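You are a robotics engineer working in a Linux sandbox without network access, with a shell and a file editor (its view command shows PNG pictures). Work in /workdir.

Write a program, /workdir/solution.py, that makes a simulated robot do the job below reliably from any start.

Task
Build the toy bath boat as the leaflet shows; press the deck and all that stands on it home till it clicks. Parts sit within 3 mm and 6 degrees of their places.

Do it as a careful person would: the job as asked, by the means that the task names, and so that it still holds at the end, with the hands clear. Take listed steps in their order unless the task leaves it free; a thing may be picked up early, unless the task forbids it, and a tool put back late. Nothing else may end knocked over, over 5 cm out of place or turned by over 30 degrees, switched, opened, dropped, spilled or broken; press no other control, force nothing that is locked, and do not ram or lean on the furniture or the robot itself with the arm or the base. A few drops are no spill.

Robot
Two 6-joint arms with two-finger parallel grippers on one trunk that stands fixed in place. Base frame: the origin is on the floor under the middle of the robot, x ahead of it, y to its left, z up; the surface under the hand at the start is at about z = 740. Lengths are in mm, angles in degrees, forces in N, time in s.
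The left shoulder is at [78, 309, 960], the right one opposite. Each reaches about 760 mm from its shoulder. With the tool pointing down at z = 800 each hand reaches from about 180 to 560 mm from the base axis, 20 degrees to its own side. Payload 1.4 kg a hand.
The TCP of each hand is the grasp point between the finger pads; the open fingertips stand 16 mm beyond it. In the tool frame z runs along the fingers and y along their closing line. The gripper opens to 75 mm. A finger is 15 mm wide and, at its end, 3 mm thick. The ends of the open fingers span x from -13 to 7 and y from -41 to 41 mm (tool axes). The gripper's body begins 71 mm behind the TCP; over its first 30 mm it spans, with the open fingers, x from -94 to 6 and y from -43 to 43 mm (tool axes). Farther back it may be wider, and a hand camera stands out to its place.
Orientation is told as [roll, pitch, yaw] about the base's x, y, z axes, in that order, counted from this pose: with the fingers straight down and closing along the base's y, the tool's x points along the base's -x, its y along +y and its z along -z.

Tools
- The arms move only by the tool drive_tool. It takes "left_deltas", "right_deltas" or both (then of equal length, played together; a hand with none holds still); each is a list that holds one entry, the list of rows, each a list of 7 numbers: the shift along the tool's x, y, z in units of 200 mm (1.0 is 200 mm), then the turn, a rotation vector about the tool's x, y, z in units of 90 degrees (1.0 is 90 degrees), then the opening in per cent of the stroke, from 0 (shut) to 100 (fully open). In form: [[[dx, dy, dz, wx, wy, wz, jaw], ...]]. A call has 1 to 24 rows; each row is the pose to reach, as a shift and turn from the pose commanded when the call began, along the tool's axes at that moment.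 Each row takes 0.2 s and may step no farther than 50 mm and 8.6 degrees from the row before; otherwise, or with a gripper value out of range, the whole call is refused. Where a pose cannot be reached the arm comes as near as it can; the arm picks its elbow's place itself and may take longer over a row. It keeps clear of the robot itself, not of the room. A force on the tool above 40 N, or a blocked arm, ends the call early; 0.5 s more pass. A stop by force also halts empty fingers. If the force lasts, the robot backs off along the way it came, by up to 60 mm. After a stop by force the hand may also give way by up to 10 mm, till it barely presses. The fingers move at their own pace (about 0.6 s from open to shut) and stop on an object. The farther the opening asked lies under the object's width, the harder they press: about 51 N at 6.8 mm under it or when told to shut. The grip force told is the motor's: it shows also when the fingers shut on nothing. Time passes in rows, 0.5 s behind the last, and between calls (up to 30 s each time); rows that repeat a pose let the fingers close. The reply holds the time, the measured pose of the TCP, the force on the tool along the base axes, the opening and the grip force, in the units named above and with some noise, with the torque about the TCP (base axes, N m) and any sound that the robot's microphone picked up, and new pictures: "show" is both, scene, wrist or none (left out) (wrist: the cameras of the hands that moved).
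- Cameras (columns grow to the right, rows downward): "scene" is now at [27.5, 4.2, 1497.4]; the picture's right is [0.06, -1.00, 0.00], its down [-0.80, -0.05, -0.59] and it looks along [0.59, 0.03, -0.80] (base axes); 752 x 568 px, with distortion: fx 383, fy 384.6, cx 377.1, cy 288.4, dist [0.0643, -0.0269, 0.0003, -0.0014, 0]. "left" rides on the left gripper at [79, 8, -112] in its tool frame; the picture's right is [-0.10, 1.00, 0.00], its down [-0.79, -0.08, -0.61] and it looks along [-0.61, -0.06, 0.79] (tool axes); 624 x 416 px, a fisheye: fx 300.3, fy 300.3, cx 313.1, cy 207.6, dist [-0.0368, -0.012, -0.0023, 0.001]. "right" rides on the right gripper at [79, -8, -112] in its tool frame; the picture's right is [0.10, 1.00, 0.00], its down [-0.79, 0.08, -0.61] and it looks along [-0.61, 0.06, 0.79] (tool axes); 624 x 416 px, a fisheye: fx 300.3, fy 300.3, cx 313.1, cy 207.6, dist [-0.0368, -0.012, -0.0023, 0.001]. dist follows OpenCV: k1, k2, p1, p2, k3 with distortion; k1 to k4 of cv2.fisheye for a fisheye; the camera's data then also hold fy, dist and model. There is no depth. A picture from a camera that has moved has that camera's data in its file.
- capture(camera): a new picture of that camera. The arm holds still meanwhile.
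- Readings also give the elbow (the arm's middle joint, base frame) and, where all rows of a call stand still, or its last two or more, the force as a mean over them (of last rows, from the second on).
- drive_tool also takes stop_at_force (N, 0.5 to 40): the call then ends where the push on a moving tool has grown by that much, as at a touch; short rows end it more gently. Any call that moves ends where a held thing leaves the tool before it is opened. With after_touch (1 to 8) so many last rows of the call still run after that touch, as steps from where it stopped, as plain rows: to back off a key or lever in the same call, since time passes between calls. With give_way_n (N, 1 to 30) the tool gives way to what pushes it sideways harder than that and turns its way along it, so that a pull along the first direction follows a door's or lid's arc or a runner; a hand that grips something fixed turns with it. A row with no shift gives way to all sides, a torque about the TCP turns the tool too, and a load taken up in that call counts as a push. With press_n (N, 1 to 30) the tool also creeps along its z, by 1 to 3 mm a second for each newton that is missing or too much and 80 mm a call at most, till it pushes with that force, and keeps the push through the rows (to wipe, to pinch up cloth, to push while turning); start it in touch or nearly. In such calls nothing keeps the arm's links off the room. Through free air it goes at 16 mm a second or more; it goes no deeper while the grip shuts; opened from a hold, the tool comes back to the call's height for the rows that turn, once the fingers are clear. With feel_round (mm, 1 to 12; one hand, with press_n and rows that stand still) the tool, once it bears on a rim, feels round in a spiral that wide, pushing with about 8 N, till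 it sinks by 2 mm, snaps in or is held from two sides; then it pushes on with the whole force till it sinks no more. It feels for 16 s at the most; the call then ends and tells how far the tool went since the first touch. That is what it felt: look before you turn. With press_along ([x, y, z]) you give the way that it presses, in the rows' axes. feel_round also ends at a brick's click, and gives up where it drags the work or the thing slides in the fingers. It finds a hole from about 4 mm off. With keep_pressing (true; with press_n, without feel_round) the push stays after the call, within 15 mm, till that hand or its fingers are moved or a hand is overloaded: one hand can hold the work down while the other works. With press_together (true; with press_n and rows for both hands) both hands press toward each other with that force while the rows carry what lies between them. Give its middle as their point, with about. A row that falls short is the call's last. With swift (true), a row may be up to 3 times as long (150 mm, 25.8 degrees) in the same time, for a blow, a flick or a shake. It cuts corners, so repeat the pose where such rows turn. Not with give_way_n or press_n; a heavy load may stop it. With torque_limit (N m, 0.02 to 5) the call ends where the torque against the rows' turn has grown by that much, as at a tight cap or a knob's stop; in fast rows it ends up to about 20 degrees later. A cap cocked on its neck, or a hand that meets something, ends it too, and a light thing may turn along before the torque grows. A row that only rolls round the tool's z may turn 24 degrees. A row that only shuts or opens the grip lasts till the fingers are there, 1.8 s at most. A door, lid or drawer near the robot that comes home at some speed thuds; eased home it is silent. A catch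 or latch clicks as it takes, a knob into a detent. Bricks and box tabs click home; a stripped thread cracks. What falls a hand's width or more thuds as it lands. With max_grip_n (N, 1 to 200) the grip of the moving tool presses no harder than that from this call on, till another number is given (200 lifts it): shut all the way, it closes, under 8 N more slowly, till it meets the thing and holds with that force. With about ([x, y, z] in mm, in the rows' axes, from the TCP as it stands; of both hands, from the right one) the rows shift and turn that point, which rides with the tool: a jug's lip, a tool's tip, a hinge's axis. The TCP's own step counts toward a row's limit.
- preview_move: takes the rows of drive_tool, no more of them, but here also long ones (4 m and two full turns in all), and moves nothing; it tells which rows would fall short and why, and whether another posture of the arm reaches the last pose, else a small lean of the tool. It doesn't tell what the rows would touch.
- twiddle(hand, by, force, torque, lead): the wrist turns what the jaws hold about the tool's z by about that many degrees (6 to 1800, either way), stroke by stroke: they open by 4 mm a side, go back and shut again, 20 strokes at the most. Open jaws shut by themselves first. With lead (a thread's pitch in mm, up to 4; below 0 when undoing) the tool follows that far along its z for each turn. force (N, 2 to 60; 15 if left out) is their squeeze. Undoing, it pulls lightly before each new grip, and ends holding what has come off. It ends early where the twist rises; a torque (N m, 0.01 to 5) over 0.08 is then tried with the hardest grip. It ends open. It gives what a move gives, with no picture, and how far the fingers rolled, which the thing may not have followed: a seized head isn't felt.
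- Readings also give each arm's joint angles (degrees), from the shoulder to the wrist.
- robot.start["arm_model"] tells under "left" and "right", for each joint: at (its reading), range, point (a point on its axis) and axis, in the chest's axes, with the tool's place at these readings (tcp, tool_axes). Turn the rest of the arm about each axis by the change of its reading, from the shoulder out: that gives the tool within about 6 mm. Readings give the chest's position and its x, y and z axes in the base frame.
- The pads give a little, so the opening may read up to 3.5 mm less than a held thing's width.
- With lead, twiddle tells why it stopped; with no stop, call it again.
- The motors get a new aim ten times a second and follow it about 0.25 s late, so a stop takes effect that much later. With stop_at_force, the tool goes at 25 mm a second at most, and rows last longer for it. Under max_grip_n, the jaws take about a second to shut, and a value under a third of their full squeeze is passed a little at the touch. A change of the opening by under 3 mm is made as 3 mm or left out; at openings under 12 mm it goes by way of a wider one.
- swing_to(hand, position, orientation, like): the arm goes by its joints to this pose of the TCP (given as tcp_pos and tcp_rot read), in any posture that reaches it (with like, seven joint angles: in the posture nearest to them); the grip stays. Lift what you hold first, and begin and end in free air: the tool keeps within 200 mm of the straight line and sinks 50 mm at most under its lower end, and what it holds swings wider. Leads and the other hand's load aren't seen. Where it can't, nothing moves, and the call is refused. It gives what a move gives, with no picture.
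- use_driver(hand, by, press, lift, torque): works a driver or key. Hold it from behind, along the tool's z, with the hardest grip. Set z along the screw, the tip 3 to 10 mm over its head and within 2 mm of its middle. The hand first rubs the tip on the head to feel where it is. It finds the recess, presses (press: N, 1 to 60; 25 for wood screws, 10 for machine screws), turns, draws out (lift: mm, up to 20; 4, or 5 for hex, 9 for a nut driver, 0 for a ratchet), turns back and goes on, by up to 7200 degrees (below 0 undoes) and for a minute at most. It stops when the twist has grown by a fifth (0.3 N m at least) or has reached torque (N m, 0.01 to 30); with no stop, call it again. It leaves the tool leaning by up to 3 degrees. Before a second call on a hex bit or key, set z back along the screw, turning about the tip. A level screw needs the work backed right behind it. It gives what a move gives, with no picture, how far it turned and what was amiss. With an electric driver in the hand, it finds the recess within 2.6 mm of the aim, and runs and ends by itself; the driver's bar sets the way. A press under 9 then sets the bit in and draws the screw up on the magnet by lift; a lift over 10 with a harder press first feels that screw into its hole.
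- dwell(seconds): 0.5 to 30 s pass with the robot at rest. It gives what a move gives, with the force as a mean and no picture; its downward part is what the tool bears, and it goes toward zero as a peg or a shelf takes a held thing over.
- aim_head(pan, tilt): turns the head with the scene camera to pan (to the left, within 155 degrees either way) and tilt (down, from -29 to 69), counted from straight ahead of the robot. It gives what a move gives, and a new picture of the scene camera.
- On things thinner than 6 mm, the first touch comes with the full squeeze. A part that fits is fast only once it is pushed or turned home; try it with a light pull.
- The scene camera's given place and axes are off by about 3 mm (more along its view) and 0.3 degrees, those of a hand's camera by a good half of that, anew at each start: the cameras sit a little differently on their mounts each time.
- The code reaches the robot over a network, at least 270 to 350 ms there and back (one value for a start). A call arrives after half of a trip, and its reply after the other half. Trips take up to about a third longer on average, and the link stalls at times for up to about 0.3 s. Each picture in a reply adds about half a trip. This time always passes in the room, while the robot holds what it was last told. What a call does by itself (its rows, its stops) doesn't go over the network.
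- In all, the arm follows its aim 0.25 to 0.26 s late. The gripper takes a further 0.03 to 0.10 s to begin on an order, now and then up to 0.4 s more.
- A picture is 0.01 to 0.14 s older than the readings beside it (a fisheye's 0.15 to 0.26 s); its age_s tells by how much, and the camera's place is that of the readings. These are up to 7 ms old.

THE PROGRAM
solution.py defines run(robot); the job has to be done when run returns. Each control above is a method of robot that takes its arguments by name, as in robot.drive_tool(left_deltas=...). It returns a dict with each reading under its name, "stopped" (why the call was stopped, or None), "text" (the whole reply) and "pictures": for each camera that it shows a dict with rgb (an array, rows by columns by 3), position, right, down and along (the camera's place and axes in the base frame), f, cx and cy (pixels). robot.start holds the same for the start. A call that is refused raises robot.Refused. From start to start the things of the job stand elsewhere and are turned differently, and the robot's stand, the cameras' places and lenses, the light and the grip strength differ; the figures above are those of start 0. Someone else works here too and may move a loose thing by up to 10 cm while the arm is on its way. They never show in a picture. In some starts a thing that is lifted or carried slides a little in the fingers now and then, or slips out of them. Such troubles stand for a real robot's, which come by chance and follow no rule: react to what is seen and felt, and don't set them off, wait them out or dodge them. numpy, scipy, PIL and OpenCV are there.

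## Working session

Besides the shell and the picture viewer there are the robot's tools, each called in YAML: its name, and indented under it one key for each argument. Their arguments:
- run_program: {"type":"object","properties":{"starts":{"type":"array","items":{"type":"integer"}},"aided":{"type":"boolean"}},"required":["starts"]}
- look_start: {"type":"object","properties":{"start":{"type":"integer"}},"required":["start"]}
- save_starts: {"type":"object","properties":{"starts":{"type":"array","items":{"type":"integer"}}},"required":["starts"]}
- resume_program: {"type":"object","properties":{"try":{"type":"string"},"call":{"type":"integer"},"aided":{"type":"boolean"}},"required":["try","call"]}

Start 0 reads:
time_s: 0.0
left_tcp_pos: [279.8, 436.5, 961.7]
left_tcp_rot: [0.8, -0.1, 0.2]
left_ft_force: [-0.6, 0.3, 0.5]
left_moment: [-0.03, 0.02, -0.01]
left_grip_width: 74.9
left_grip_force: 0.1
left_joint angles: [-27.1, 5.1, 0.0, 103.3, 71.1, 90.6, -26.9]
left_elbow: [99.1, 319.9, 1222.8]
right_tcp_pos: [275.7, -188.6, 1020.3]
right_tcp_rot: [0.3, 0.0, -0.1]
right_ft_force: [-0.2, -0.6, -0.1]
right_moment: [0.01, 0.0, 0.01]
right_grip_width: 74.9
right_grip_force: 0.1
right_joint angles: [23.1, 2.7, 0.0, 92.6, 84.5, 89.7, 23.1]
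right_elbow: [90.0, -287.1, 1224.0]
chest position: [0.0, 0.1, 959.9]
chest axes: [[1.0, -0.0002, 0.0], [0.0002, 1.0, 0.0], [0.0, 0.0, 1.0]]
head pan, tilt: [3.3, 53.5]
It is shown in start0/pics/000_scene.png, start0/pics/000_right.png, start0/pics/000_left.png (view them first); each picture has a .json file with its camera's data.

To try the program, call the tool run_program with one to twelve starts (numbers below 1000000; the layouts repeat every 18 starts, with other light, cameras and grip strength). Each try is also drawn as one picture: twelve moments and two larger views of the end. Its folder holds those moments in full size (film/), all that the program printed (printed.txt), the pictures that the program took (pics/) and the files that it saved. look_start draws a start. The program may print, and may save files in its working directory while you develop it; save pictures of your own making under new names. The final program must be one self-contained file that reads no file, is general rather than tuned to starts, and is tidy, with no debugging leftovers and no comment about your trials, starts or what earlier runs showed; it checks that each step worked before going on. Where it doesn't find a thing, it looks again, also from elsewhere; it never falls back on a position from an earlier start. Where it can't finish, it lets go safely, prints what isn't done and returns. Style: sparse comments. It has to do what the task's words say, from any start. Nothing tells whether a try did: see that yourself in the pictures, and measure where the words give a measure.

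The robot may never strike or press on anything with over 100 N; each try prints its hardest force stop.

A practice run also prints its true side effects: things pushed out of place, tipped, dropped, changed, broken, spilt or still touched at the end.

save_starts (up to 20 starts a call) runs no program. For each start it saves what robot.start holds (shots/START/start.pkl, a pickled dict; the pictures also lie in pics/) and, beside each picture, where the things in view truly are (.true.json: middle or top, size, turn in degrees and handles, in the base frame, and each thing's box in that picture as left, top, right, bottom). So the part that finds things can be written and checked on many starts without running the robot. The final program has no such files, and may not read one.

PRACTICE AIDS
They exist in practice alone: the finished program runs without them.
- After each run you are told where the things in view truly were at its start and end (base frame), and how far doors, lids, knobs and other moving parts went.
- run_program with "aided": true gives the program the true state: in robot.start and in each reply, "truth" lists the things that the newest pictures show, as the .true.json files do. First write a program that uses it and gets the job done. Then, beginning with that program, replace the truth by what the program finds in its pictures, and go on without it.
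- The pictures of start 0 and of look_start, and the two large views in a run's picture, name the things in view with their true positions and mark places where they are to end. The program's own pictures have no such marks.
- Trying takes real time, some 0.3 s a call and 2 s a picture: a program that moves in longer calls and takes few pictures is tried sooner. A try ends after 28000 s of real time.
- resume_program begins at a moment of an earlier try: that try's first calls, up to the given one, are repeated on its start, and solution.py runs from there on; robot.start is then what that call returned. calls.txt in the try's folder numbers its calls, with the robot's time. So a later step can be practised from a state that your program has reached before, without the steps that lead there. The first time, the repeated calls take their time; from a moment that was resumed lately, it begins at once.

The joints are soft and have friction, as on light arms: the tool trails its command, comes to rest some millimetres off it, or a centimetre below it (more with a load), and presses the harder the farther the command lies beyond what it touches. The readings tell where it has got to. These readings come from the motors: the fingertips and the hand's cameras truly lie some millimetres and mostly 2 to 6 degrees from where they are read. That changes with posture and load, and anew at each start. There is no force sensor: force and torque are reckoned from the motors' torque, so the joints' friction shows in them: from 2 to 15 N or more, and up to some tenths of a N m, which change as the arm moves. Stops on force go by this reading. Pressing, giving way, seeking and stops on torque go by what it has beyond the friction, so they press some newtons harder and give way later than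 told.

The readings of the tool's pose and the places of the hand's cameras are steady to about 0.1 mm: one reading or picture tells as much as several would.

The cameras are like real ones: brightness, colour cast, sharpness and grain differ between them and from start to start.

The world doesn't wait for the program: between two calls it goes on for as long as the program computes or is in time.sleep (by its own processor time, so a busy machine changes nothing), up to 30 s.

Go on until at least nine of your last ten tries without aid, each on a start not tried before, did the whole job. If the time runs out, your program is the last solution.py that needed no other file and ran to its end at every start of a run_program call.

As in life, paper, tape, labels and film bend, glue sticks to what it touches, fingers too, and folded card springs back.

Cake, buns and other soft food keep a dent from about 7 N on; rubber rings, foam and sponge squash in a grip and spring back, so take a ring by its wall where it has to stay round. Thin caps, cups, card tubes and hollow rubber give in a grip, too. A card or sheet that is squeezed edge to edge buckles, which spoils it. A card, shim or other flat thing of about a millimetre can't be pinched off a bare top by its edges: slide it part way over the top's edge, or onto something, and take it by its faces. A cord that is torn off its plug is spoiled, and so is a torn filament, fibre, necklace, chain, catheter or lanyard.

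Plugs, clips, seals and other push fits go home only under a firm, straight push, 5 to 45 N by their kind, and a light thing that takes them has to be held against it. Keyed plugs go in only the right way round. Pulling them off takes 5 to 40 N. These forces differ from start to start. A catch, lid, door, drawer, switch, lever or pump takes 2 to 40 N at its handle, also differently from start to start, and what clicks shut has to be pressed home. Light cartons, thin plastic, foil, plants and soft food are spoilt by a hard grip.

```bash
cd /workdir; ls -laR . | head -50; nproc; python3 -c "import cv2, scipy, numpy; print(cv2.__version__, scipy.__version__, numpy.__version__)"; cat start0/pics/*.json
```

```text
.:
total 16
drwxr-xr-x  4 agent agent 4096 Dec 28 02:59 .
drwxr-xr-x 22 root  root  4096 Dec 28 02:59 ..
drwxr-xr-x  2 agent agent 4096 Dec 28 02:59 pics
drwxr-xr-x  3 agent agent 4096 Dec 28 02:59 start0

./pics:
total 8
drwxr-xr-x 2 agent agent 4096 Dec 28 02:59 .
drwxr-xr-x 4 agent agent 4096 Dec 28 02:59 ..

./start0:
total 12
drwxr-xr-x 3 agent agent 4096 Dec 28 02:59 .
drwxr-xr-x 4 agent agent 4096 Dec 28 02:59 ..
drwxr-xr-x 2 agent agent 4096 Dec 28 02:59 pics

./start0/pics:
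total 1216
drwxr-xr-x 2 agent agent   4096 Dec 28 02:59 .
drwxr-xr-x 3 agent agent   4096 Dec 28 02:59 ..
-rw-r--r-- 1 agent agent    271 Jan  1  1970 000_left.json
-rw-r--r-- 1 agent agent 319477 Jan  1  1970 000_left.png
-rw-r--r-- 1 agent agent    272 Jan  1  1970 000_right.json
-rw-r--r-- 1 agent agent 360201 Jan  1  1970 000_right.png
-rw-r--r-- 1 agent agent    270 Jan  1  1970 000_scene.json
-rw-r--r-- 1 agent agent 542185 Jan  1  1970 000_scene.png
2
4.12.0 1.16.1 2.3.5
{"position": [200.7, 441.9, 1073.8], "right": [0.0937, 0.9955, 0.0145], "down": [0.7868, -0.083, 0.6117], "along": [0.6101, -0.0459, -0.791], "f": 300.3, "cx": 313.1, "cy": 207.6, "fy": 300.3, "dist": [-0.0368, -0.012, -0.0023, 0.001], "model": "fisheye", "age_s": 0.178}{"position": [196.4, -196.9, 1133.0], "right": [-0.0964, 0.9953, 0.0058], "down": [0.7882, 0.0727, 0.6111], "along": [0.6078, 0.0635, -0.7916], "f": 300.3, "cx": 313.1, "cy": 207.6, "fy": 300.3, "dist": [-0.0368, -0.012, -0.0023, 0.001], "model": "fisheye", "age_s": 0.21}{"position": [27.5, 4.2, 1497.4], "right": [0.057, -0.9984, 0.0], "down": [-0.803, -0.0458, -0.5942], "along": [0.5932, 0.0338, -0.8043], "f": 383.0, "cx": 377.1, "cy": 288.4, "fy": 384.6, "dist": [0.0643, -0.0269, 0.0003, -0.0014, 0], "model": "radial", "age_s": 0.027}
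```

View /workdir/start0/pics/000_scene.png

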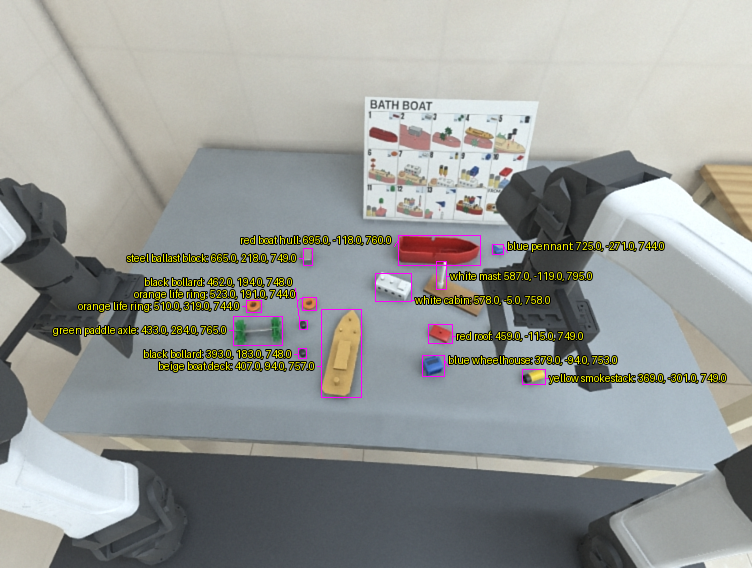

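View /workdir/start0/pics/000_right.png

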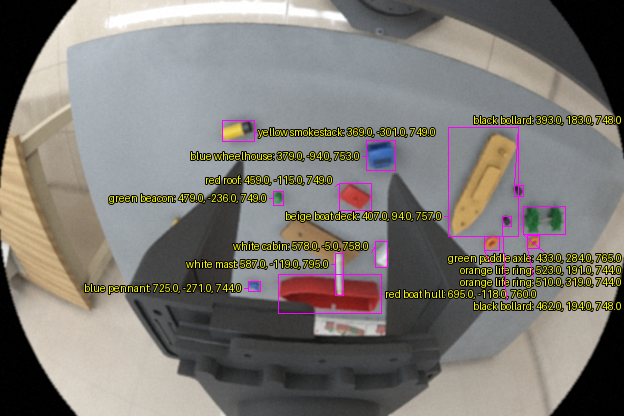

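View /workdir/start0/pics/000_left.png

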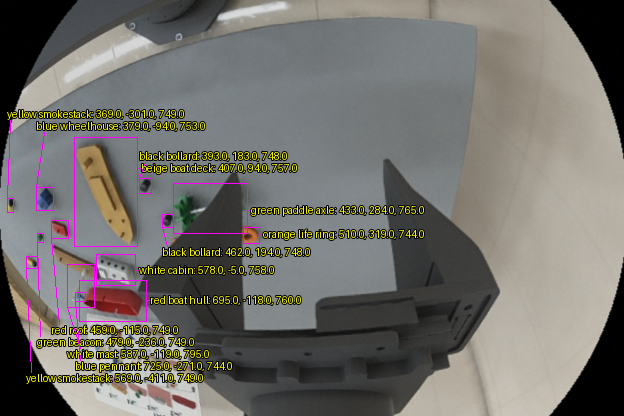

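save_starts:
  starts: [0,1,2,3,4,5,6,7,8,9,10,11,12,13,14,15,16,17]

```text
shots/0: start.pkl, pics/000_scene.true.json, pics/000_right.true.json, pics/000_left.true.json
shots/1: start.pkl, pics/000_scene.true.json, pics/000_right.true.json, pics/000_left.true.json
shots/2: start.pkl, pics/000_scene.true.json, pics/000_right.true.json, pics/000_left.true.json
shots/3: start.pkl, pics/000_scene.true.json, pics/000_right.true.json, pics/000_left.true.json
shots/4: start.pkl, pics/000_scene.true.json, pics/000_right.true.json, pics/000_left.true.json
shots/5: start.pkl, pics/000_scene.true.json, pics/000_right.true.json, pics/000_left.true.json
shots/6: start.pkl, pics/000_scene.true.json, pics/000_right.true.json, pics/000_left.true.json
shots/7: start.pkl, pics/000_scene.true.json, pics/000_right.true.json, pics/000_left.true.json
shots/8: start.pkl, pics/000_scene.true.json, pics/000_right.true.json, pics/000_left.true.json
shots/9: start.pkl, pics/000_scene.true.json, pics/000_right.true.json, pics/000_left.true.json
shots/10: start.pkl, pics/000_scene.true.json, pics/000_right.true.json, pics/000_left.true.json
shots/11: start.pkl, pics/000_scene.true.json, pics/000_right.true.json, pics/000_left.true.json
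shots/12: start.pkl, pics/000_scene.true.json, pics/000_right.true.json, pics/000_left.true.json
shots/13: start.pkl, pics/000_scene.true.json, pics/000_right.true.json, pics/000_left.true.json
shots/14: start.pkl, pics/000_scene.true.json, pics/000_right.true.json, pics/000_left.true.json
shots/15: start.pkl, pics/000_scene.true.json, pics/000_right.true.json, pics/000_left.true.json
shots/16: start.pkl, pics/000_scene.true.json, pics/000_right.true.json, pics/000_left.true.json
shots/17: start.pkl, pics/000_scene.true.json, pics/000_right.true.json, pics/000_left.true.json
```

```bash
cd /workdir; ls -R shots | head -30; cat shots/0/pics/*scene*.true.json; python3 -c "
import pickle
d=pickle.load(open('shots/0/start.pkl','rb'))
for k,v in d.items():
    if k!='pictures': print(k,v)
    else:
        for c,p in v.items(): print(c,{a:b for a,b in p.items() if a!='rgb'})
"
```

```text
shots:
0
1
10
11
12
13
14
15
16
17
2
3
4
5
6
7
8
9

shots/0:
pics
start.pkl

shots/0/pics:
000_left.json
000_left.png
000_left.true.json
000_right.json
000_right.png
{"time_s": 0.0, "things": [{"name": "red boat hull", "centre": [695.0, -118.0, 760.0], "size": [205.0, 58.0, 40.0], "yaw": -90.0, "tilt": 0, "foot_top_z": [740.0, 780.0], "box": [398, 235, 480, 265]}, {"name": "steel ballast block", "centre": [665.0, 218.0, 749.0], "size": [40.0, 22.0, 18.0], "yaw": 8.0, "tilt": 0, "foot_top_z": [740.0, 758.0], "box": [303, 248, 312, 265]}, {"name": "green paddle axle", "centre": [433.0, 284.0, 765.0], "size": [50.0, 90.0, 50.0], "yaw": -171.0, "tilt": 0, "foot_top_z": [740.0, 790.0], "box": [233, 316, 282, 345]}, {"name": "orange life ring", "centre": [523.0, 191.0, 744.0], "size": [32.0, 32.0, 9.0], "yaw": 127.0, "tilt": 0, "foot_top_z": [740.0, 749.0], "box": [302, 297, 316, 310]}, {"name":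 "orange life ring", "centre": [510.0, 319.0, 744.0], "size": [32.0, 32.0, 9.0], "yaw": 38.0, "tilt": 0, "foot_top_z": [740.0, 749.0], "box": [246, 300, 261, 312]}, {"name": "beige boat deck", "centre": [407.0, 94.0, 757.0], "size": [205.0, 58.0, 34.0], "yaw": -5.0, "tilt": 0, "foot_top_z": [740.0, 774.0], "box": [321, 309, 361, 397]}, {"name": "black bollard", "centre": [393.0, 183.0, 748.0], "size": [15.0, 15.0, 16.0], "yaw": 130.0, "tilt": 0, "foot_top_z": [740.0, 756.0], "box": [298, 348, 306, 358]}, {"name": "black bollard", "centre": [462.0, 194.0, 748.0], "size": [15.0, 15.0, 16.0], "yaw": 57.0, "tilt": 0, "foot_top_z": [740.0, 756.0], "box": [299, 320, 307, 329]}, {"name": "white cabin", "centre": [578.0, -5.0, 758.0], "size": [80.0, 40.0, 36.0], "yaw": -112.0, "tilt": 0, "foot_top_z": [740.0, 776.0], "box": [375, 273, 411, 301]}, {"name": "blue wheelhouse", "centre": [379.0, -94.0, 753.0], "size": [26.0, 36.0, 32.0], "yaw": 20.0, "tilt": 90, "foot_top_z": [740.0, 766.0], "box": [422, 355, 444, 376]}, {"name": "red roof", "centre": [459.0, -115.0, 749.0], "size": [30.0, 44.0, 19.0], "yaw": -25.0, "tilt": 0, "foot_top_z": [740.0, 759.0], "box": [428, 324, 452, 343]}, {"name": "green beacon", "centre": [479.0, -236.0, 749.0], "size": [15.0, 15.0, 18.0], "yaw": -42.0, "tilt": 0, "foot_top_z": [740.0, 758.0]}, {"name": "white mast", "centre": [587.0, -119.0, 795.0], "size": [14.0, 14.0, 90.0], "yaw": -118.0, "tilt": 0, "foot_top_z": [750.0, 840.0], "box": [436, 261, 446, 289]}, {"name": "blue pennant", "centre": [725.0, -271.0, 744.0], "size": [40.0, 13.0, 21.0], "yaw": -158.0, "tilt": 90, "foot_top_z": [735.0, 754.0], "box": [492, 244, 503, 254]}, {"name": "yellow smokestack", "centre": [369.0, -301.0, 749.0], "size": [18.0, 18.0, 40.0], "yaw": 113.0, "tilt": 90, "foot_top_z":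 [740.0, 758.0], "box": [522, 369, 545, 384]}, {"name": "yellow smokestack", "centre": [569.0, -411.0, 749.0], "size": [18.0, 18.0, 40.0], "yaw": 60.0, "tilt": 90, "foot_top_z": [740.0, 758.0]}]}stopped None
text time_s: 0.0
left_tcp_pos: [279.8, 436.5, 961.7]
left_tcp_rot: [0.8, -0.1, 0.2]
left_ft_force: [-0.6, 0.3, 0.5]
left_moment: [-0.03, 0.02, -0.01]
left_grip_width: 74.9
left_grip_force: 0.1
left_joint angles: [-27.1, 5.1, 0.0, 103.3, 71.1, 90.6, -26.9]
left_elbow: [99.1, 319.9, 1222.8]
right_tcp_pos: [275.7, -188.6, 1020.3]
right_tcp_rot: [0.3, 0.0, -0.1]
right_ft_force: [-0.2, -0.6, -0.1]
right_moment: [0.01, 0.0, 0.01]
right_grip_width: 74.9
right_grip_force: 0.1
right_joint angles: [23.1, 2.7, 0.0, 92.6, 84.5, 89.7, 23.1]
right_elbow: [90.0, -287.1, 1224.0]
chest position: [0.0, 0.1, 959.9]
chest axes: [[1.0, -0.0002, 0.0], [0.0002, 1.0, 0.0], [0.0, 0.0, 1.0]]
head pan, tilt: [3.3, 53.5]
time_s 0.0
left_tcp_pos [279.8, 436.5, 961.7]
left_tcp_rot [0.8, -0.1, 0.2]
left_ft_force [-0.6, 0.3, 0.5]
left_moment [-0.03, 0.02, -0.01]
left_grip_width 74.9
left_grip_force 0.1
left_joint angles [-27.1, 5.1, 0.0, 103.3, 71.1, 90.6, -26.9]
left_elbow [99.1, 319.9, 1222.8]
right_tcp_pos [275.7, -188.6, 1020.3]
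right_tcp_rot [0.3, 0.0, -0.1]
right_ft_force [-0.2, -0.6, -0.1]
right_moment [0.01, 0.0, 0.01]
right_grip_width 74.9
right_grip_force 0.1
right_joint angles [23.1, 2.7, 0.0, 92.6, 84.5, 89.7, 23.1]
right_elbow [90.0, -287.1, 1224.0]
chest position [0.0, 0.1, 959.9]
chest axes [[1.0, -0.0002, 0.0], [0.0002, 1.0, 0.0], [0.0, 0.0, 1.0]]
head pan, tilt [3.3, 53.5]
scene {'position': array([  27.5,    4.2, 1497.4]), 'right': array([ 0.057 , -0.9984,  0.    ]), 'down': array([-0.803 , -0.0458, -0.5942]), 'along': array([ 0.5932,  0.0338, -0.8043]), 'f': 383.0, 'cx': 377.1, 'cy': 288.4, 'fy': 384.6, 'dist': array([ 0.0643, -0.0269,  0.0003, -0.0014,  0.    ]), 'model': 'radial', 'age_s': 0.027}
right {'position': array([ 196.4, -196.9, 1133. ]), 'right': array([-0.0964,  0.9953,  0.0058]), 'down': array([0.7882, 0.0727, 0.6111]), 'along': array([ 0.6078,  0.0635, -0.7916]), 'f': 300.3, 'cx': 313.1, 'cy': 207.6, 'fy': 300.3, 'dist': array([-0.0368, -0.012 , -0.0023,  0.001 ]), 'model': 'fisheye', 'age_s': 0.21}
left {'position': array([ 200.7,  441.9, 1073.8]), 'right': array([0.0937, 0.9955, 0.0145]), 'down': array([ 0.7868, -0.083 ,  0.6117]), 'along': array([ 0.6101, -0.0459, -0.791 ]), 'f': 300.3, 'cx': 313.1, 'cy': 207.6, 'fy': 300.3, 'dist': array([-0.0368, -0.012 , -0.0023,  0.001 ]), 'model': 'fisheye', 'age_s': 0.178}
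arm_model {'left': {'at': [-27.06, 5.15, 0.0, 103.32, 71.05, 90.63, -26.85], 'range': [[-148.0, 173.0], [-88.0, 118.0], [0.0, 0.0], [2.0, 175.0], [-88.0, 88.0], [2.0, 178.0], [-118.0, 118.0]], 'point': [[60.0, 300.0, -40.9], [77.8, 309.1, 0.0], [77.8, 309.1, 0.0], [98.9, 319.8, 262.9], [322.8, 434.2, 242.2], [358.5, 452.5, 168.6], [323.4, 435.0, 132.9]], 'axis': [[0.0, 0.0, -1.0], [-0.4549, 0.8906, 0.0], [0.0, 0.0, 0.0], [-0.4549, 0.8906, 0.0], [-0.4549, 0.8906, 0.0], [0.8905, 0.4549, 0.0084], [-0.0025, -0.0136, 0.9999]], 'slides': [False, False, False, False, False, False, False], 'tcp': [279.7, 436.6, 1.8], 'tool_axes': [[-1.0, -0.0036, -0.0025], [-0.0037, 0.9999, 0.0136], [0.0025, 0.0136, -0.9999]]}, 'right': {'at': [23.06, 2.74, 0.0, 92.64, 84.53, 89.74, 23.12], 'range': [[-148.0, 173.0], [-88.0, 118.0], [0.0, 0.0], [2.0, 175.0], [-88.0, 88.0], [2.0, 178.0], [-118.0, 118.0]], 'point': [[60.0, -300.0, -40.9], [78.4, -292.1, 0.0], [78.4, -292.1, 0.0], [90.0, -287.2, 263.7], [319.6, -189.5, 300.5], [356.1, -174.0, 226.5], [319.7, -189.3, 191.2]], 'axis': [[0.0, 0.0, 1.0], [-0.3917, 0.9201, 0.0], [0.0, 0.0, 0.0], [-0.3917, 0.9201, 0.0], [-0.3917, 0.9201, 0.0], [-0.9201, -0.3917, -0.0016], [-0.0003, 0.0047, -1.0]], 'slides': [False, False, False, False, False, False, False], 'tcp': [275.7, -188.6, 60.2], 'tool_axes': [[-1.0, 0.001, 0.0003], [0.001, 1.0, 0.0047], [-0.0003, 0.0047, -1.0]]}}
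```

```bash
cd /workdir; python3 -c "
import json,glob
for s in range(18):
    seen={}
    for c in ['scene','left','right']:
        for t in json.load(open(f'shots/{s}/pics/000_{c}.true.json'))['things']:
            seen[(t['name'],tuple(t['centre']))]=t
    print('---',s)
    for k,t in sorted(seen.items()):
        print('  ',t['name'],[int(x) for x in t['centre']],[int(x) for x in t['size']],int(t['yaw']),t['tilt'],[int(x) for x in t['foot_top_z']], {a:b for a,b in t.items() if a not in ('name','centre','size','yaw','tilt','foot_top_z','box')} or '')
" | head -130
python3 -c "
from PIL import Image
im=Image.new('RGB',(752*2,568*2))
for i in range(4):
    im.paste(Image.open(f'/workdir/shots/{i+1}/pics/000_scene.png'),(752*(i%2),568*(i//2)))
im.save('/tmp/a.png')
"
```

```text
--- 0
   beige boat deck [407, 94, 757] [205, 58, 34] -5 0 [740, 774] 
   black bollard [393, 183, 748] [15, 15, 16] 130 0 [740, 756] 
   black bollard [462, 194, 748] [15, 15, 16] 57 0 [740, 756] 
   blue pennant [725, -271, 744] [40, 13, 21] -158 90 [735, 754] 
   blue wheelhouse [379, -94, 753] [26, 36, 32] 20 90 [740, 766] 
   green beacon [479, -236, 749] [15, 15, 18] -42 0 [740, 758] 
   green paddle axle [433, 284, 765] [50, 90, 50] -171 0 [740, 790] 
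   orange life ring [510, 319, 744] [32, 32, 9] 38 0 [740, 749] 
   orange life ring [523, 191, 744] [32, 32, 9] 127 0 [740, 749] 
   red boat hull [695, -118, 760] [205, 58, 40] -90 0 [740, 780] 
   red roof [459, -115, 749] [30, 44, 19] -25 0 [740, 759] 
   steel ballast block [665, 218, 749] [40, 22, 18] 8 0 [740, 758] 
   white cabin [578, -5, 758] [80, 40, 36] -112 0 [740, 776] 
   white mast [587, -119, 795] [14, 14, 90] -118 0 [750, 840] 
   yellow smokestack [369, -301, 749] [18, 18, 40] 113 90 [740, 758] 
   yellow smokestack [569, -411, 749] [18, 18, 40] 60 90 [740, 758] 
--- 1
   beige boat deck [716, 26, 757] [205, 58, 34] 103 0 [740, 774] 
   black bollard [461, 269, 748] [15, 15, 16] 23 0 [740, 756] 
   black bollard [570, 92, 748] [15, 15, 16] -86 0 [740, 756] 
   blue pennant [367, -397, 744] [40, 13, 21] 69 90 [735, 754] 
   blue wheelhouse [416, -308, 753] [26, 36, 32] -113 90 [740, 766] 
   green beacon [429, -391, 749] [15, 15, 18] 4 0 [740, 758] 
   green paddle axle [660, 251, 765] [50, 90, 50] 125 0 [740, 790] 
   orange life ring [469, 201, 744] [32, 32, 9] -143 0 [740, 749] 
   orange life ring [629, -4, 744] [32, 32, 9] 171 0 [740, 749] 
   red boat hull [486, -91, 760] [205, 58, 40] 161 0 [740, 780] 
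   red roof [485, -331, 749] [30, 44, 19] -110 0 [740, 759] 
   steel ballast block [687, 366, 749] [40, 22, 18] 53 0 [740, 758] 
   white cabin [699, -150, 758] [80, 40, 36] 160 0 [740, 776] 
   white mast [634, -293, 795] [14, 14, 90] -71 0 [750, 840] 
   yellow smokestack [547, 37, 749] [18, 18, 40] -41 90 [740, 758] 
   yellow smokestack [552, -356, 749] [18, 18, 40] 71 90 [740, 758] 
--- 2
   beige boat deck [569, 248, 757] [205, 58, 34] -91 0 [740, 774] 
   black bollard [421, 310, 748] [15, 15, 16] 154 0 [740, 756] 
   black bollard [502, 393, 748] [15, 15, 16] -59 0 [740, 756] 
   blue pennant [631, -41, 744] [40, 13, 21] -145 90 [735, 754] 
   blue wheelhouse [720, 255, 753] [26, 36, 32] 35 90 [740, 766] 
   green beacon [358, -56, 749] [15, 15, 18] -49 0 [740, 758] 
   green paddle axle [455, 533, 765] [50, 90, 50] -8 0 [740, 790] 
   orange life ring [449, 625, 744] [32, 32, 9] 142 0 [740, 749] 
   orange life ring [651, 315, 744] [32, 32, 9] -92 0 [740, 749] 
   red boat hull [363, 205, 760] [205, 58, 40] -178 0 [740, 780] 
   red roof [643, 223, 749] [30, 44, 19] -20 0 [740, 759] 
   steel ballast block [477, 332, 749] [40, 22, 18] 56 0 [740, 758] 
   white cabin [440, 107, 758] [80, 40, 36] 12 0 [740, 776] 
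   white mast [546, 5, 795] [14, 14, 90] -103 0 [750, 840] 
   yellow smokestack [335, 124, 749] [18, 18, 40] -103 90 [740, 758] 
   yellow smokestack [447, -35, 749] [18, 18, 40] 158 90 [740, 758] 
--- 3
   beige boat deck [515, 73, 757] [205, 58, 34] -96 0 [740, 774] 
   black bollard [439, 308, 748] [15, 15, 16] 149 0 [740, 756] 
   black bollard [566, 228, 748] [15, 15, 16] 45 0 [740, 756] 
   blue pennant [470, -245, 744] [40, 13, 21] -74 90 [735, 754] 
   blue wheelhouse [503, -111, 753] [26, 36, 32] 85 90 [740, 766] 
   green beacon [581, -264, 749] [15, 15, 18] -166 0 [740, 758] 
   green paddle axle [508, 414, 765] [50, 90, 50] -129 0 [740, 790] 
   orange life ring [425, 493, 744] [32, 32, 9] 93 0 [740, 749] 
   orange life ring [680, 62, 744] [32, 32, 9] 81 0 [740, 749] 
   red boat hull [353, 207, 760] [205, 58, 40] -160 0 [740, 780] 
   red roof [624, 195, 749] [30, 44, 19] 91 0 [740, 759] 
   steel ballast block [507, 556, 749] [40, 22, 18] 69 0 [740, 758] 
   white cabin [405, -8, 758] [80, 40, 36] -80 0 [740, 776] 
   white mast [608, -76, 795] [14, 14, 90] -81 0 [750, 840] 
   yellow smokestack [425, -124, 749] [18, 18, 40] 16 90 [740, 758] 
   yellow smokestack [758, 71, 749] [18, 18, 40] 42 90 [740, 758] 
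--- 4
   beige boat deck [722, 280, 757] [205, 58, 34] -21 0 [740, 774] 
   black bollard [454, 146, 748] [15, 15, 16] -129 0 [740, 756] 
   black bollard [673, 161, 748] [15, 15, 16] -158 0 [740, 756] 
   blue pennant [675, -179, 744] [40, 13, 21] 25 90 [735, 754] 
   blue wheelhouse [688, 21, 753] [26, 36, 32] 3 90 [740, 766] 
   green beacon [593, -222, 749] [15, 15, 18] 105 0 [740, 758] 
   green paddle axle [426, 514, 765] [50, 90, 50] -62 0 [740, 790] 
   orange life ring [341, 194, 744] [32, 32, 9] -147 0 [740, 749] 
   orange life ring [372, 330, 744] [32, 32, 9] -131 0 [740, 749] 
   red boat hull [549, 84, 760] [205, 58, 40] -91 0 [740, 780] 
   red roof [390, -135, 749] [30, 44, 19] 121 0 [740, 759] 
   steel ballast block [415, 5, 749] [40, 22, 18] 28 0 [740, 758] 
   white cabin [307, -13, 758] [80, 40, 36] 28 0 [740, 776] 
   white mast [577, -86, 795] [14, 14, 90] -53 0 [750, 840] 
   yellow smokestack [381, -308, 749] [18, 18, 40] -165 90 [740, 758] 
   yellow smokestack [568, -282, 749] [18, 18, 40] -56 90 [740, 758] 
--- 5
   beige boat deck [412, -9, 757] [205, 58, 34] -93 0 [740, 774] 
   black bollard [468, 159, 748] [15, 15, 16] -146 0 [740, 756] 
   black bollard [563, 67, 748] [15, 15, 16] 133 0 [740, 756] 
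   blue pennant [528, -434, 744] [40, 13, 21] -10 90 [735, 754] 
   blue wheelhouse [445, -397, 753] [26, 36, 32] -69 90 [740, 766] 
   green beacon [534, -253, 749] [15, 15, 18] 53 0 [740, 758] 
   green paddle axle [378, 288, 765] [50, 90, 50] 15 0 [740, 790] 
   orange life ring [525, 152, 744] [32, 32, 9] -10 0 [740, 749] 
   orange life ring [554, 225, 744] [32, 32, 9] 102 0 [740, 749] 
   red boat hull [675, -60, 760] [205, 58, 40] -48 0 [740, 780] 
   red roof [496, -110, 749] [30, 44, 19] -68 0 [740, 759] 
   steel ballast block [509, -48, 749] [40, 22, 18] -10 0 [740, 758] 
   white cabin [426, -235, 758] [80, 40, 36] -151 0 [740, 776] 
   white mast [688, -269, 795] [14, 14, 90] -101 0 [750, 840] 
   yellow smokestack [523, -338, 749] [18, 18, 40] 86 90 [740, 758] 
   yellow smokestack [613, -195, 749] [18, 18, 40] -40 90 [740, 758] 
--- 6
   beige boat deck [564, -57, 757] [205, 58, 34] -104 0 [740, 774] 
   black bollard [323, 321, 748] [15, 15, 16] 122 0 [740, 756] 
   black bollard [430, -29, 748] [15, 15, 16] 21 0 [740, 756] 
   blue pennant [499, -334, 744] [40, 13, 21] 160 90 [735, 754] 
   blue wheelhouse [658, -133, 753] [26, 36, 32] 73 90 [740, 766] 
   green beacon [275, -292, 749] [15, 15, 18] 157 0 [740, 758] 
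   green paddle axle [609, 321, 765] [50, 90, 50] 77 0 [740, 790] 
   orange life ring [458, 78, 744] [32, 32, 9] -24 0 [740, 749] 
   orange life ring [657, -8, 744] [32, 32, 9] -71 0 [740, 749] 
   red boat hull [314, -145, 760] [205, 58, 40] 87 0 [740, 780] 
   red roof [381, -41, 749] [30, 44, 19] 4 0 [740, 759] 
   steel ballast block [563, 158, 749] [40, 22, 18] -163 0 [740, 758] 
   white cabin [301, -375, 758] [80, 40, 36] -93 0 [740, 776] 
   white mast [621, -234, 795] [14, 14, 90] -81 0 [750, 840] 
   yellow smokestack [393, -271, 749] [18, 18, 40] 45 90 [740, 758] 
   yellow smokestack [628, -400, 749] [18, 18, 40] 21 90 [740, 758] 
--- 7
   beige boat deck [566, -51, 757] [205, 58, 34] -161 0 [740, 774] 
   black bollard [402, 85, 748] [15, 15, 16] 17 0 [740, 756] 
   black bollard [534, 76, 748] [15, 15, 16] 84 0 [740, 756] 
   blue pennant [526, -370, 744] [40, 13, 21] 173 90 [735, 754] 
   blue wheelhouse [330, -43, 753] [26, 36, 32] 87 90 [740, 766] 
   green beacon [440, -528, 749] [15, 15, 18] -44 0 [740, 758] 
   green paddle axle [289, 329, 765] [50, 90, 50] -7 0 [740, 790] 
   orange life ring [400, -24, 744] [32, 32, 9] -145 0 [740, 749] 
   orange life ring [598, 59, 744] [32, 32, 9] -140 0 [740, 749] 
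   red boat hull [520, -193, 760] [205, 58, 40] -1 0 [740, 780] 
```

View /tmp/a.png

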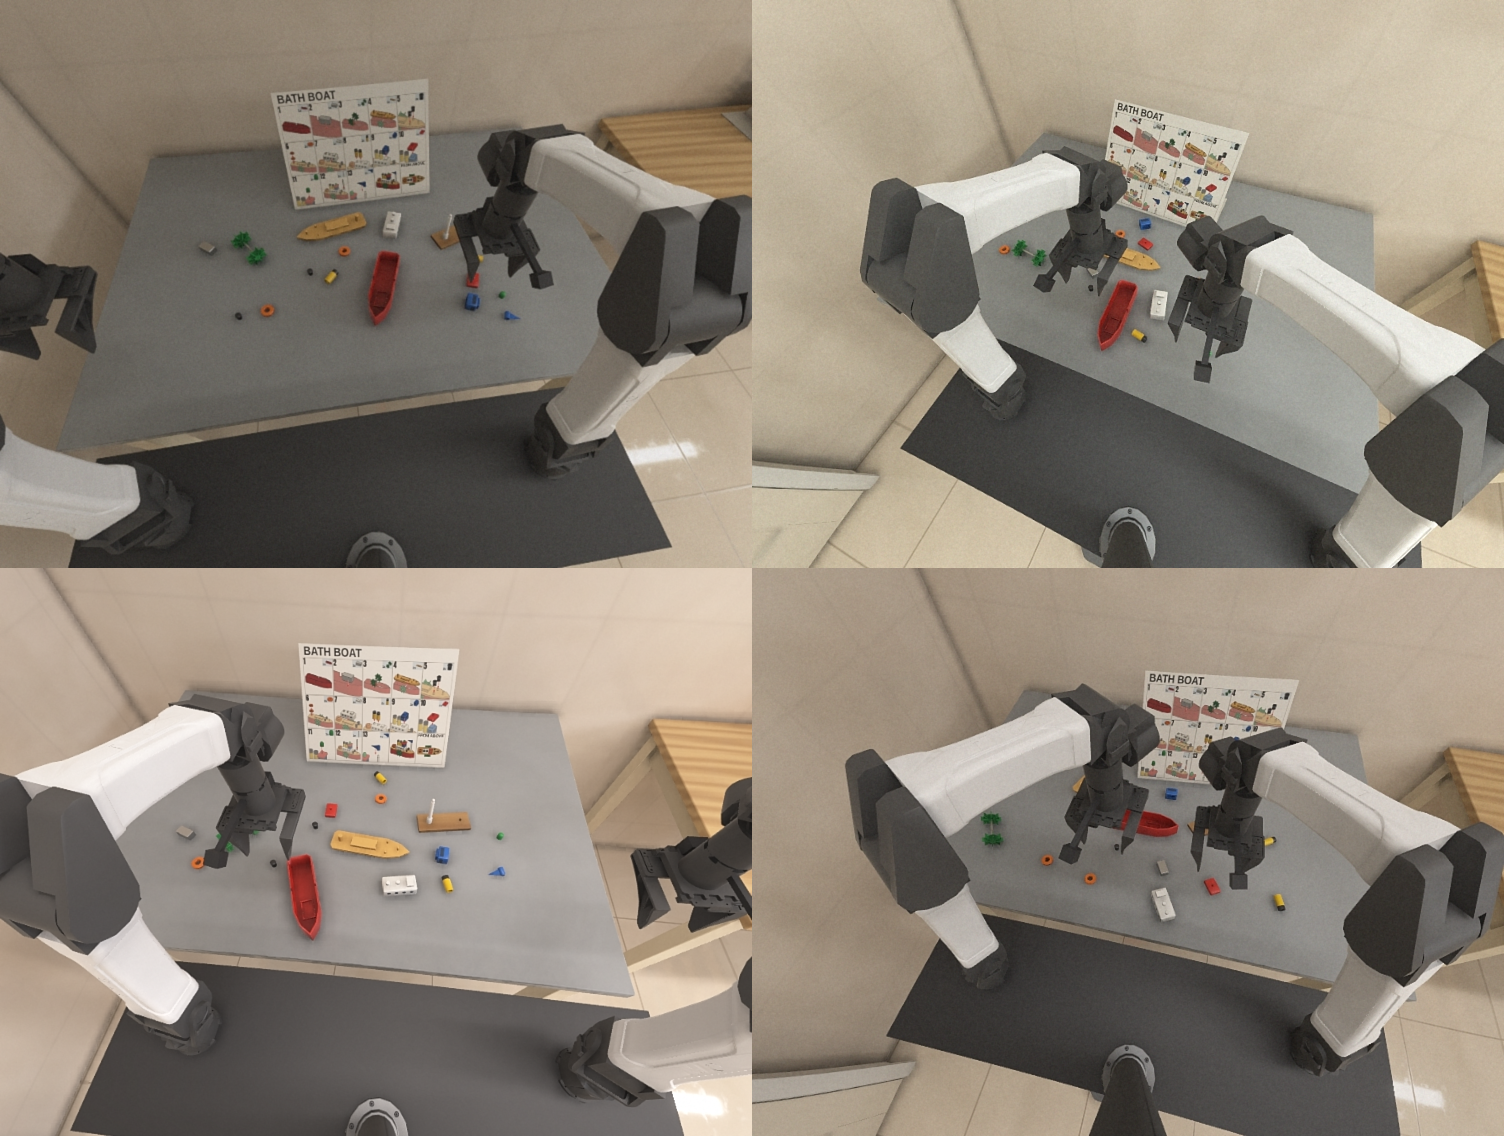

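```bash
mkdir -p /workdir/dev; cd /workdir; cat > dev/geo.py <<'EOF'
import numpy as np, cv2, json, pickle
from scipy.spatial.transform import Rotation as Rot
R0 = np.diag([-1.,1.,-1.])
def rpy2R(rpy): return Rot.from_euler('xyz', rpy, degrees=True).as_matrix() @ R0
def R2rpy(R): return Rot.from_matrix(R @ R0).as_euler('xyz', degrees=True)
class Cam:
    def __init__(s, p):
        s.p=np.array(p['position'],float)
        M=np.array([p['right'],p['down'],p['along']],float).T
        u,_,vt=np.linalg.svd(M); s.R=u@vt
        s.K=np.array([[p['f'],0,p['cx']],[0,p['fy'],p['cy']],[0,0,1.]])
        s.d=np.array(p['dist'],float); s.fish=p['model']=='fisheye'
    def proj(s,X):
        X=np.asarray(X,float); sh=X.shape[:-1]
        c=(X.reshape(-1,3)-s.p)@s.R
        if s.fish:
            r=np.hypot(c[:,0],c[:,1])+1e-12; t=np.arctan2(r,c[:,2]); t2=t*t
            td=t*(1+t2*(s.d[0]+t2*(s.d[1]+t2*(s.d[2]+t2*s.d[3]))))
            xy=c[:,:2]*(td/r)[:,None]
        else:
            x=c[:,0]/c[:,2]; y=c[:,1]/c[:,2]; r2=x*x+y*y; k=s.d
            g=1+r2*(k[0]+r2*(k[1]+r2*k[4]))
            xy=np.stack([x*g+2*k[2]*x*y+k[3]*(r2+2*x*x), y*g+k[2]*(r2+2*y*y)+2*k[3]*x*y],1)
        return (xy*[s.K[0,0],s.K[1,1]]+s.K[:2,2]).reshape(sh+(2,))
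    def ray(s,uv):
        uv=np.asarray(uv,float); sh=uv.shape[:-1]; uv=uv.reshape(-1,2)
        if s.fish:
            xy=(uv-s.K[:2,2])/[s.K[0,0],s.K[1,1]]; td=np.hypot(*xy.T)+1e-12; t=td.copy()
            for _ in range(8):
                t2=t*t; t=td/(1+t2*(s.d[0]+t2*(s.d[1]+t2*(s.d[2]+t2*s.d[3]))))
            d=np.c_[xy*(np.sin(t)/td)[:,None],np.cos(t)]
        else:
            n=cv2.undistortPoints(uv.reshape(-1,1,2),s.K,s.d).reshape(-1,2)
            d=np.c_[n,np.ones(len(n))]; d/=np.linalg.norm(d,axis=1)[:,None]
        return (d@s.R.T).reshape(sh+(3,))
    def plane(s,uv,z):
        d=s.ray(uv); return s.p+d*((z-s.p[2])/d[...,2])[...,None]
EOF
python3 -c "
import sys; sys.path.insert(0,'dev')
from geo import *
d=pickle.load(open('shots/3/start.pkl','rb'))
c=Cam(d['pictures']['scene'])
print(c.plane([[306,765-568],[447,766-568]],740))
for z in (900,920,940,960,980): print(c.plane([[299,644-568],[459,651-568]],z))
for s in range(18):
    d=pickle.load(open(f'shots/{s}/start.pkl','rb'))
    print(s,d['left_tcp_pos'],d['left_tcp_rot'],d['right_tcp_pos'],d['right_tcp_rot'],d['head pan, tilt'],d['chest position'],d['pictures']['scene']['position'],d['pictures']['scene']['f'],d['pictures']['left']['f'],d['pictures']['left']['rgb'].shape,d['pictures']['scene']['rgb'].shape)
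"

```

```text
[[ 793.86951175  299.83157872  740.        ]
 [ 831.78825379 -129.57883077  740.        ]]
[[1152.66047932  364.7894082   900.        ]
 [1162.91530994 -140.05666769  900.        ]]
[[1114.46647866  352.68432512  920.        ]
 [1124.37474522 -135.10037612  920.        ]]
[[1076.27247801  340.57924205  940.        ]
 [1085.83418051 -130.14408454  940.        ]]
[[1038.07847736  328.47415897  960.        ]
 [1047.29361579 -125.18779297  960.        ]]
[[ 999.88447671  316.3690759   980.        ]
 [1008.75305108 -120.2315014   980.        ]]
0 [279.8, 436.5, 961.7] [0.8, -0.1, 0.2] [275.7, -188.6, 1020.3] [0.3, 0.0, -0.1] [3.3, 53.5] [0.0, 0.1, 959.9] [  27.5    4.2 1497.4] 383.0 300.3 (416, 624, 3) (568, 752, 3)
1 [289.4, 423.7, 1011.0] [1.0, -0.1, 0.1] [360.7, -279.7, 962.8] [0.2, 1.2, 0.0] [-8.1, 57.5] [-0.1, 0.1, 960.0] [  22.8   -9.8 1492.6] 341.3 300.3 (416, 624, 3) (568, 752, 3)
2 [307.2, 247.6, 963.4] [-0.1, 0.0, 0.0] [272.8, -18.4, 961.9] [-0.3, 0.0, 0.1] [22.2, 57.0] [0.1, 0.0, 959.9] [  18.8   26.3 1493.1] 304.2 300.3 (416, 624, 3) (568, 752, 3)
3 [343.4, 241.8, 963.5] [-0.3, 0.2, 0.0] [277.1, -438.2, 959.1] [-0.9, 0.2, -0.1] [5.5, 58.1] [-0.0, 0.1, 959.9] [  22.5    6.6 1491.8] 343.8 300.3 (416, 624, 3) (568, 752, 3)
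4 [304.4, 134.4, 1009.0] [0.0, 0.4, -0.3] [320.3, -96.7, 962.8] [-0.1, -0.2, 0.2] [12.2, 60.1] [0.0, 0.1, 960.1] [  18.9   14.  1489.4] 298.1 300.3 (416, 624, 3) (568, 752, 3)
5 [264.4, 72.9, 1002.3] [0.3, -0.1, 0.0] [284.6, -174.8, 990.2] [0.2, 0.1, -0.1] [-4.7, 57.1] [0.1, 0.2, 960.1] [  23.7   -5.7 1493. ] 376.2 300.3 (416, 624, 3) (568, 752, 3)
6 [287.2, 418.0, 959.8] [0.5, 0.6, -0.1] [347.1, -269.3, 985.6] [0.3, 0.1, -0.1] [-7.1, 62.2] [0.1, 0.1, 959.8] [  17.6   -7.9 1487.1] 365.5 300.3 (416, 624, 3) (568, 752, 3)
7 [295.3, 407.7, 962.2] [0.9, 0.1, 0.1] [292.2, -264.8, 1019.1] [0.4, -0.1, -0.1] [-9.6, 62.5] [0.1, -0.1, 959.9] [  16.9  -10.6 1486.7] 321.6 300.3 (416, 624, 3) (568, 752, 3)
8 [296.7, 152.6, 996.0] [0.0, 0.4, 0.0] [305.4, -132.1, 963.1] [0.2, 0.3, 0.1] [1.9, 58.5] [0.1, 0.3, 959.9] [  22.3    2.2 1491.4] 324.9 300.3 (416, 624, 3) (568, 752, 3)
9 [370.6, 218.0, 962.5] [-0.3, 0.5, 0.0] [268.7, -48.2, 962.4] [-0.2, 0.1, 0.2] [-1.9, 61.7] [-0.0, 0.0, 960.1] [  18.7   -2.1 1487.6] 316.4 300.3 (416, 624, 3) (568, 752, 3)
10 [271.7, 1.4, 988.4] [-0.3, 0.3, -0.2] [273.4, -284.6, 963.2] [0.3, -0.1, -0.1] [-15.4, 61.4] [-0.1, 0.1, 960.0] [  16.7  -17.3 1487.9] 367.2 300.3 (416, 624, 3) (568, 752, 3)
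11 [326.2, 223.9, 1010.2] [0.2, -0.1, -0.1] [264.2, -62.8, 961.1] [-1.0, 0.5, 0.4] [0.5, 60.0] [-0.0, -0.0, 960.2] [2.0600e+01 5.0000e-01 1.4895e+03] 345.5 300.3 (416, 624, 3) (568, 752, 3)
12 [315.6, 307.8, 1018.4] [-0.3, -0.2, -0.4] [308.3, -372.5, 957.6] [-0.6, 0.2, -0.2] [15.3, 49.0] [0.1, 0.1, 960.0] [  29.1   20.5 1503.5] 323.0 300.3 (416, 624, 3) (568, 752, 3)
13 [263.7, 74.9, 1001.9] [0.0, -0.3, -0.1] [328.3, -219.5, 962.1] [0.2, 0.1, -0.1] [7.0, 63.7] [-0.1, 0.1, 960.1] [  15.9    7.7 1485.4] 360.1 300.3 (416, 624, 3) (568, 752, 3)
14 [329.8, 211.9, 962.2] [0.2, 1.3, 0.0] [294.3, -407.7, 960.1] [-0.7, 0.4, -0.1] [22.0, 57.0] [0.1, 0.1, 960.0] [  18.9   26.1 1493.1] 310.6 300.3 (416, 624, 3) (568, 752, 3)
15 [332.4, 217.8, 962.4] [0.2, -0.5, 0.1] [287.1, -423.1, 959.0] [-0.9, 0.1, -0.3] [-8.4, 54.8] [0.1, 0.0, 959.9] [  25.6  -10.5 1495.9] 318.5 300.3 (416, 624, 3) (568, 752, 3)
16 [256.7, 90.0, 1022.5] [-0.4, 0.2, -0.2] [293.2, -160.3, 1010.4] [0.4, 0.0, -0.1] [6.0, 63.8] [0.1, 0.1, 960.1] [  15.8    6.5 1485.2] 351.3 300.3 (416, 624, 3) (568, 752, 3)
17 [253.7, 300.7, 1014.1] [-0.4, 0.0, -0.3] [273.6, -5.4, 961.9] [-0.1, -0.2, 0.1] [27.9, 61.3] [-0.1, -0.1, 960.0] [  11.7   30.5 1488.1] 322.9 300.3 (416, 624, 3) (568, 752, 3)
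```

```bash
cd /workdir; cat > dev/mv.py <<'EOF'
import sys; sys.path.insert(0,'/workdir/dev')
from geo import *
class Bot:
    def __init__(s,robot):
        s.r=robot; s.last=robot.start; s.log=[]
        s.cmd={h:s.pose(h) for h in ('left','right')}
    def pose(s,h):
        return np.array(s.last[h+'_tcp_pos'],float), rpy2R(s.last[h+'_tcp_rot'])
    def note(s,r,tag=''):
        s.last=r; s.log.append((tag,{k:v for k,v in r.items()})); return r
    def go(s,h,p,R,jaw=100,show='none',step=40,**kw):
        p=np.array(p,float)
        while True:
            p0,Q=s.cmd[h]
            d=Q.T@(p-p0); w=Rot.from_matrix(Q.T@R).as_rotvec(degrees=True)
            n=max(1,int(np.ceil(max(np.linalg.norm(d)/step,np.linalg.norm(w)/8))))
            m=min(n,23)
            rows=[list(d*(i+1)/n/200)+list(w*(i+1)/n/90)+[jaw] for i in range(m)]
            rows.append(rows[-1])
            r=s.note(s.r.drive_tool(**{h+'_deltas':[[[float(x) for x in row] for row in rows]]},show=show if m==n else 'none',**kw),'go')
            s.cmd[h]=(p0+Q@d*m/n,Q@Rot.from_rotvec(w*m/n,degrees=True).as_matrix())
            if r['stopped']:
                print('stopped',r['stopped']); s.cmd[h]=s.pose(h); return r
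            if m==n: return r
    def save(s,name='log.pkl'):
        pickle.dump(s.log,open(name,'wb'))
EOF
cat > solution.py <<'EOF'
import sys,os; sys.path.insert(0,'/workdir/dev')
from mv import *
def run(robot):
    b=Bot(robot)
    print(os.getcwd(), [a for a in dir(robot) if not a.startswith('_')])
    for h,p,rpy in [('right',[560,-150,950],[0,-30,15]),('right',[680,-60,960],[0,-35,5]),('right',[680,-60,880],[0,-35,5]),('right',[660,60,960],[0,-35,10]),('right',[660,60,860],[0,-35,10]),('right',[400,-300,1000],[0,0,0]),
                    ('left',[680,220,960],[0,-35,0]),('left',[680,220,880],[0,-35,0]),('left',[680,120,960],[0,-35,0]),('left',[680,120,880],[0,-35,0]),]:
        r=b.go(h,p,rpy2R(rpy),show='wrist')
        print(p,rpy); print(r['text'])
    r=robot.capture(camera='scene'); print(r.keys()); print(r['text'])
    b.save()
EOF
```

```text
(no output)
```

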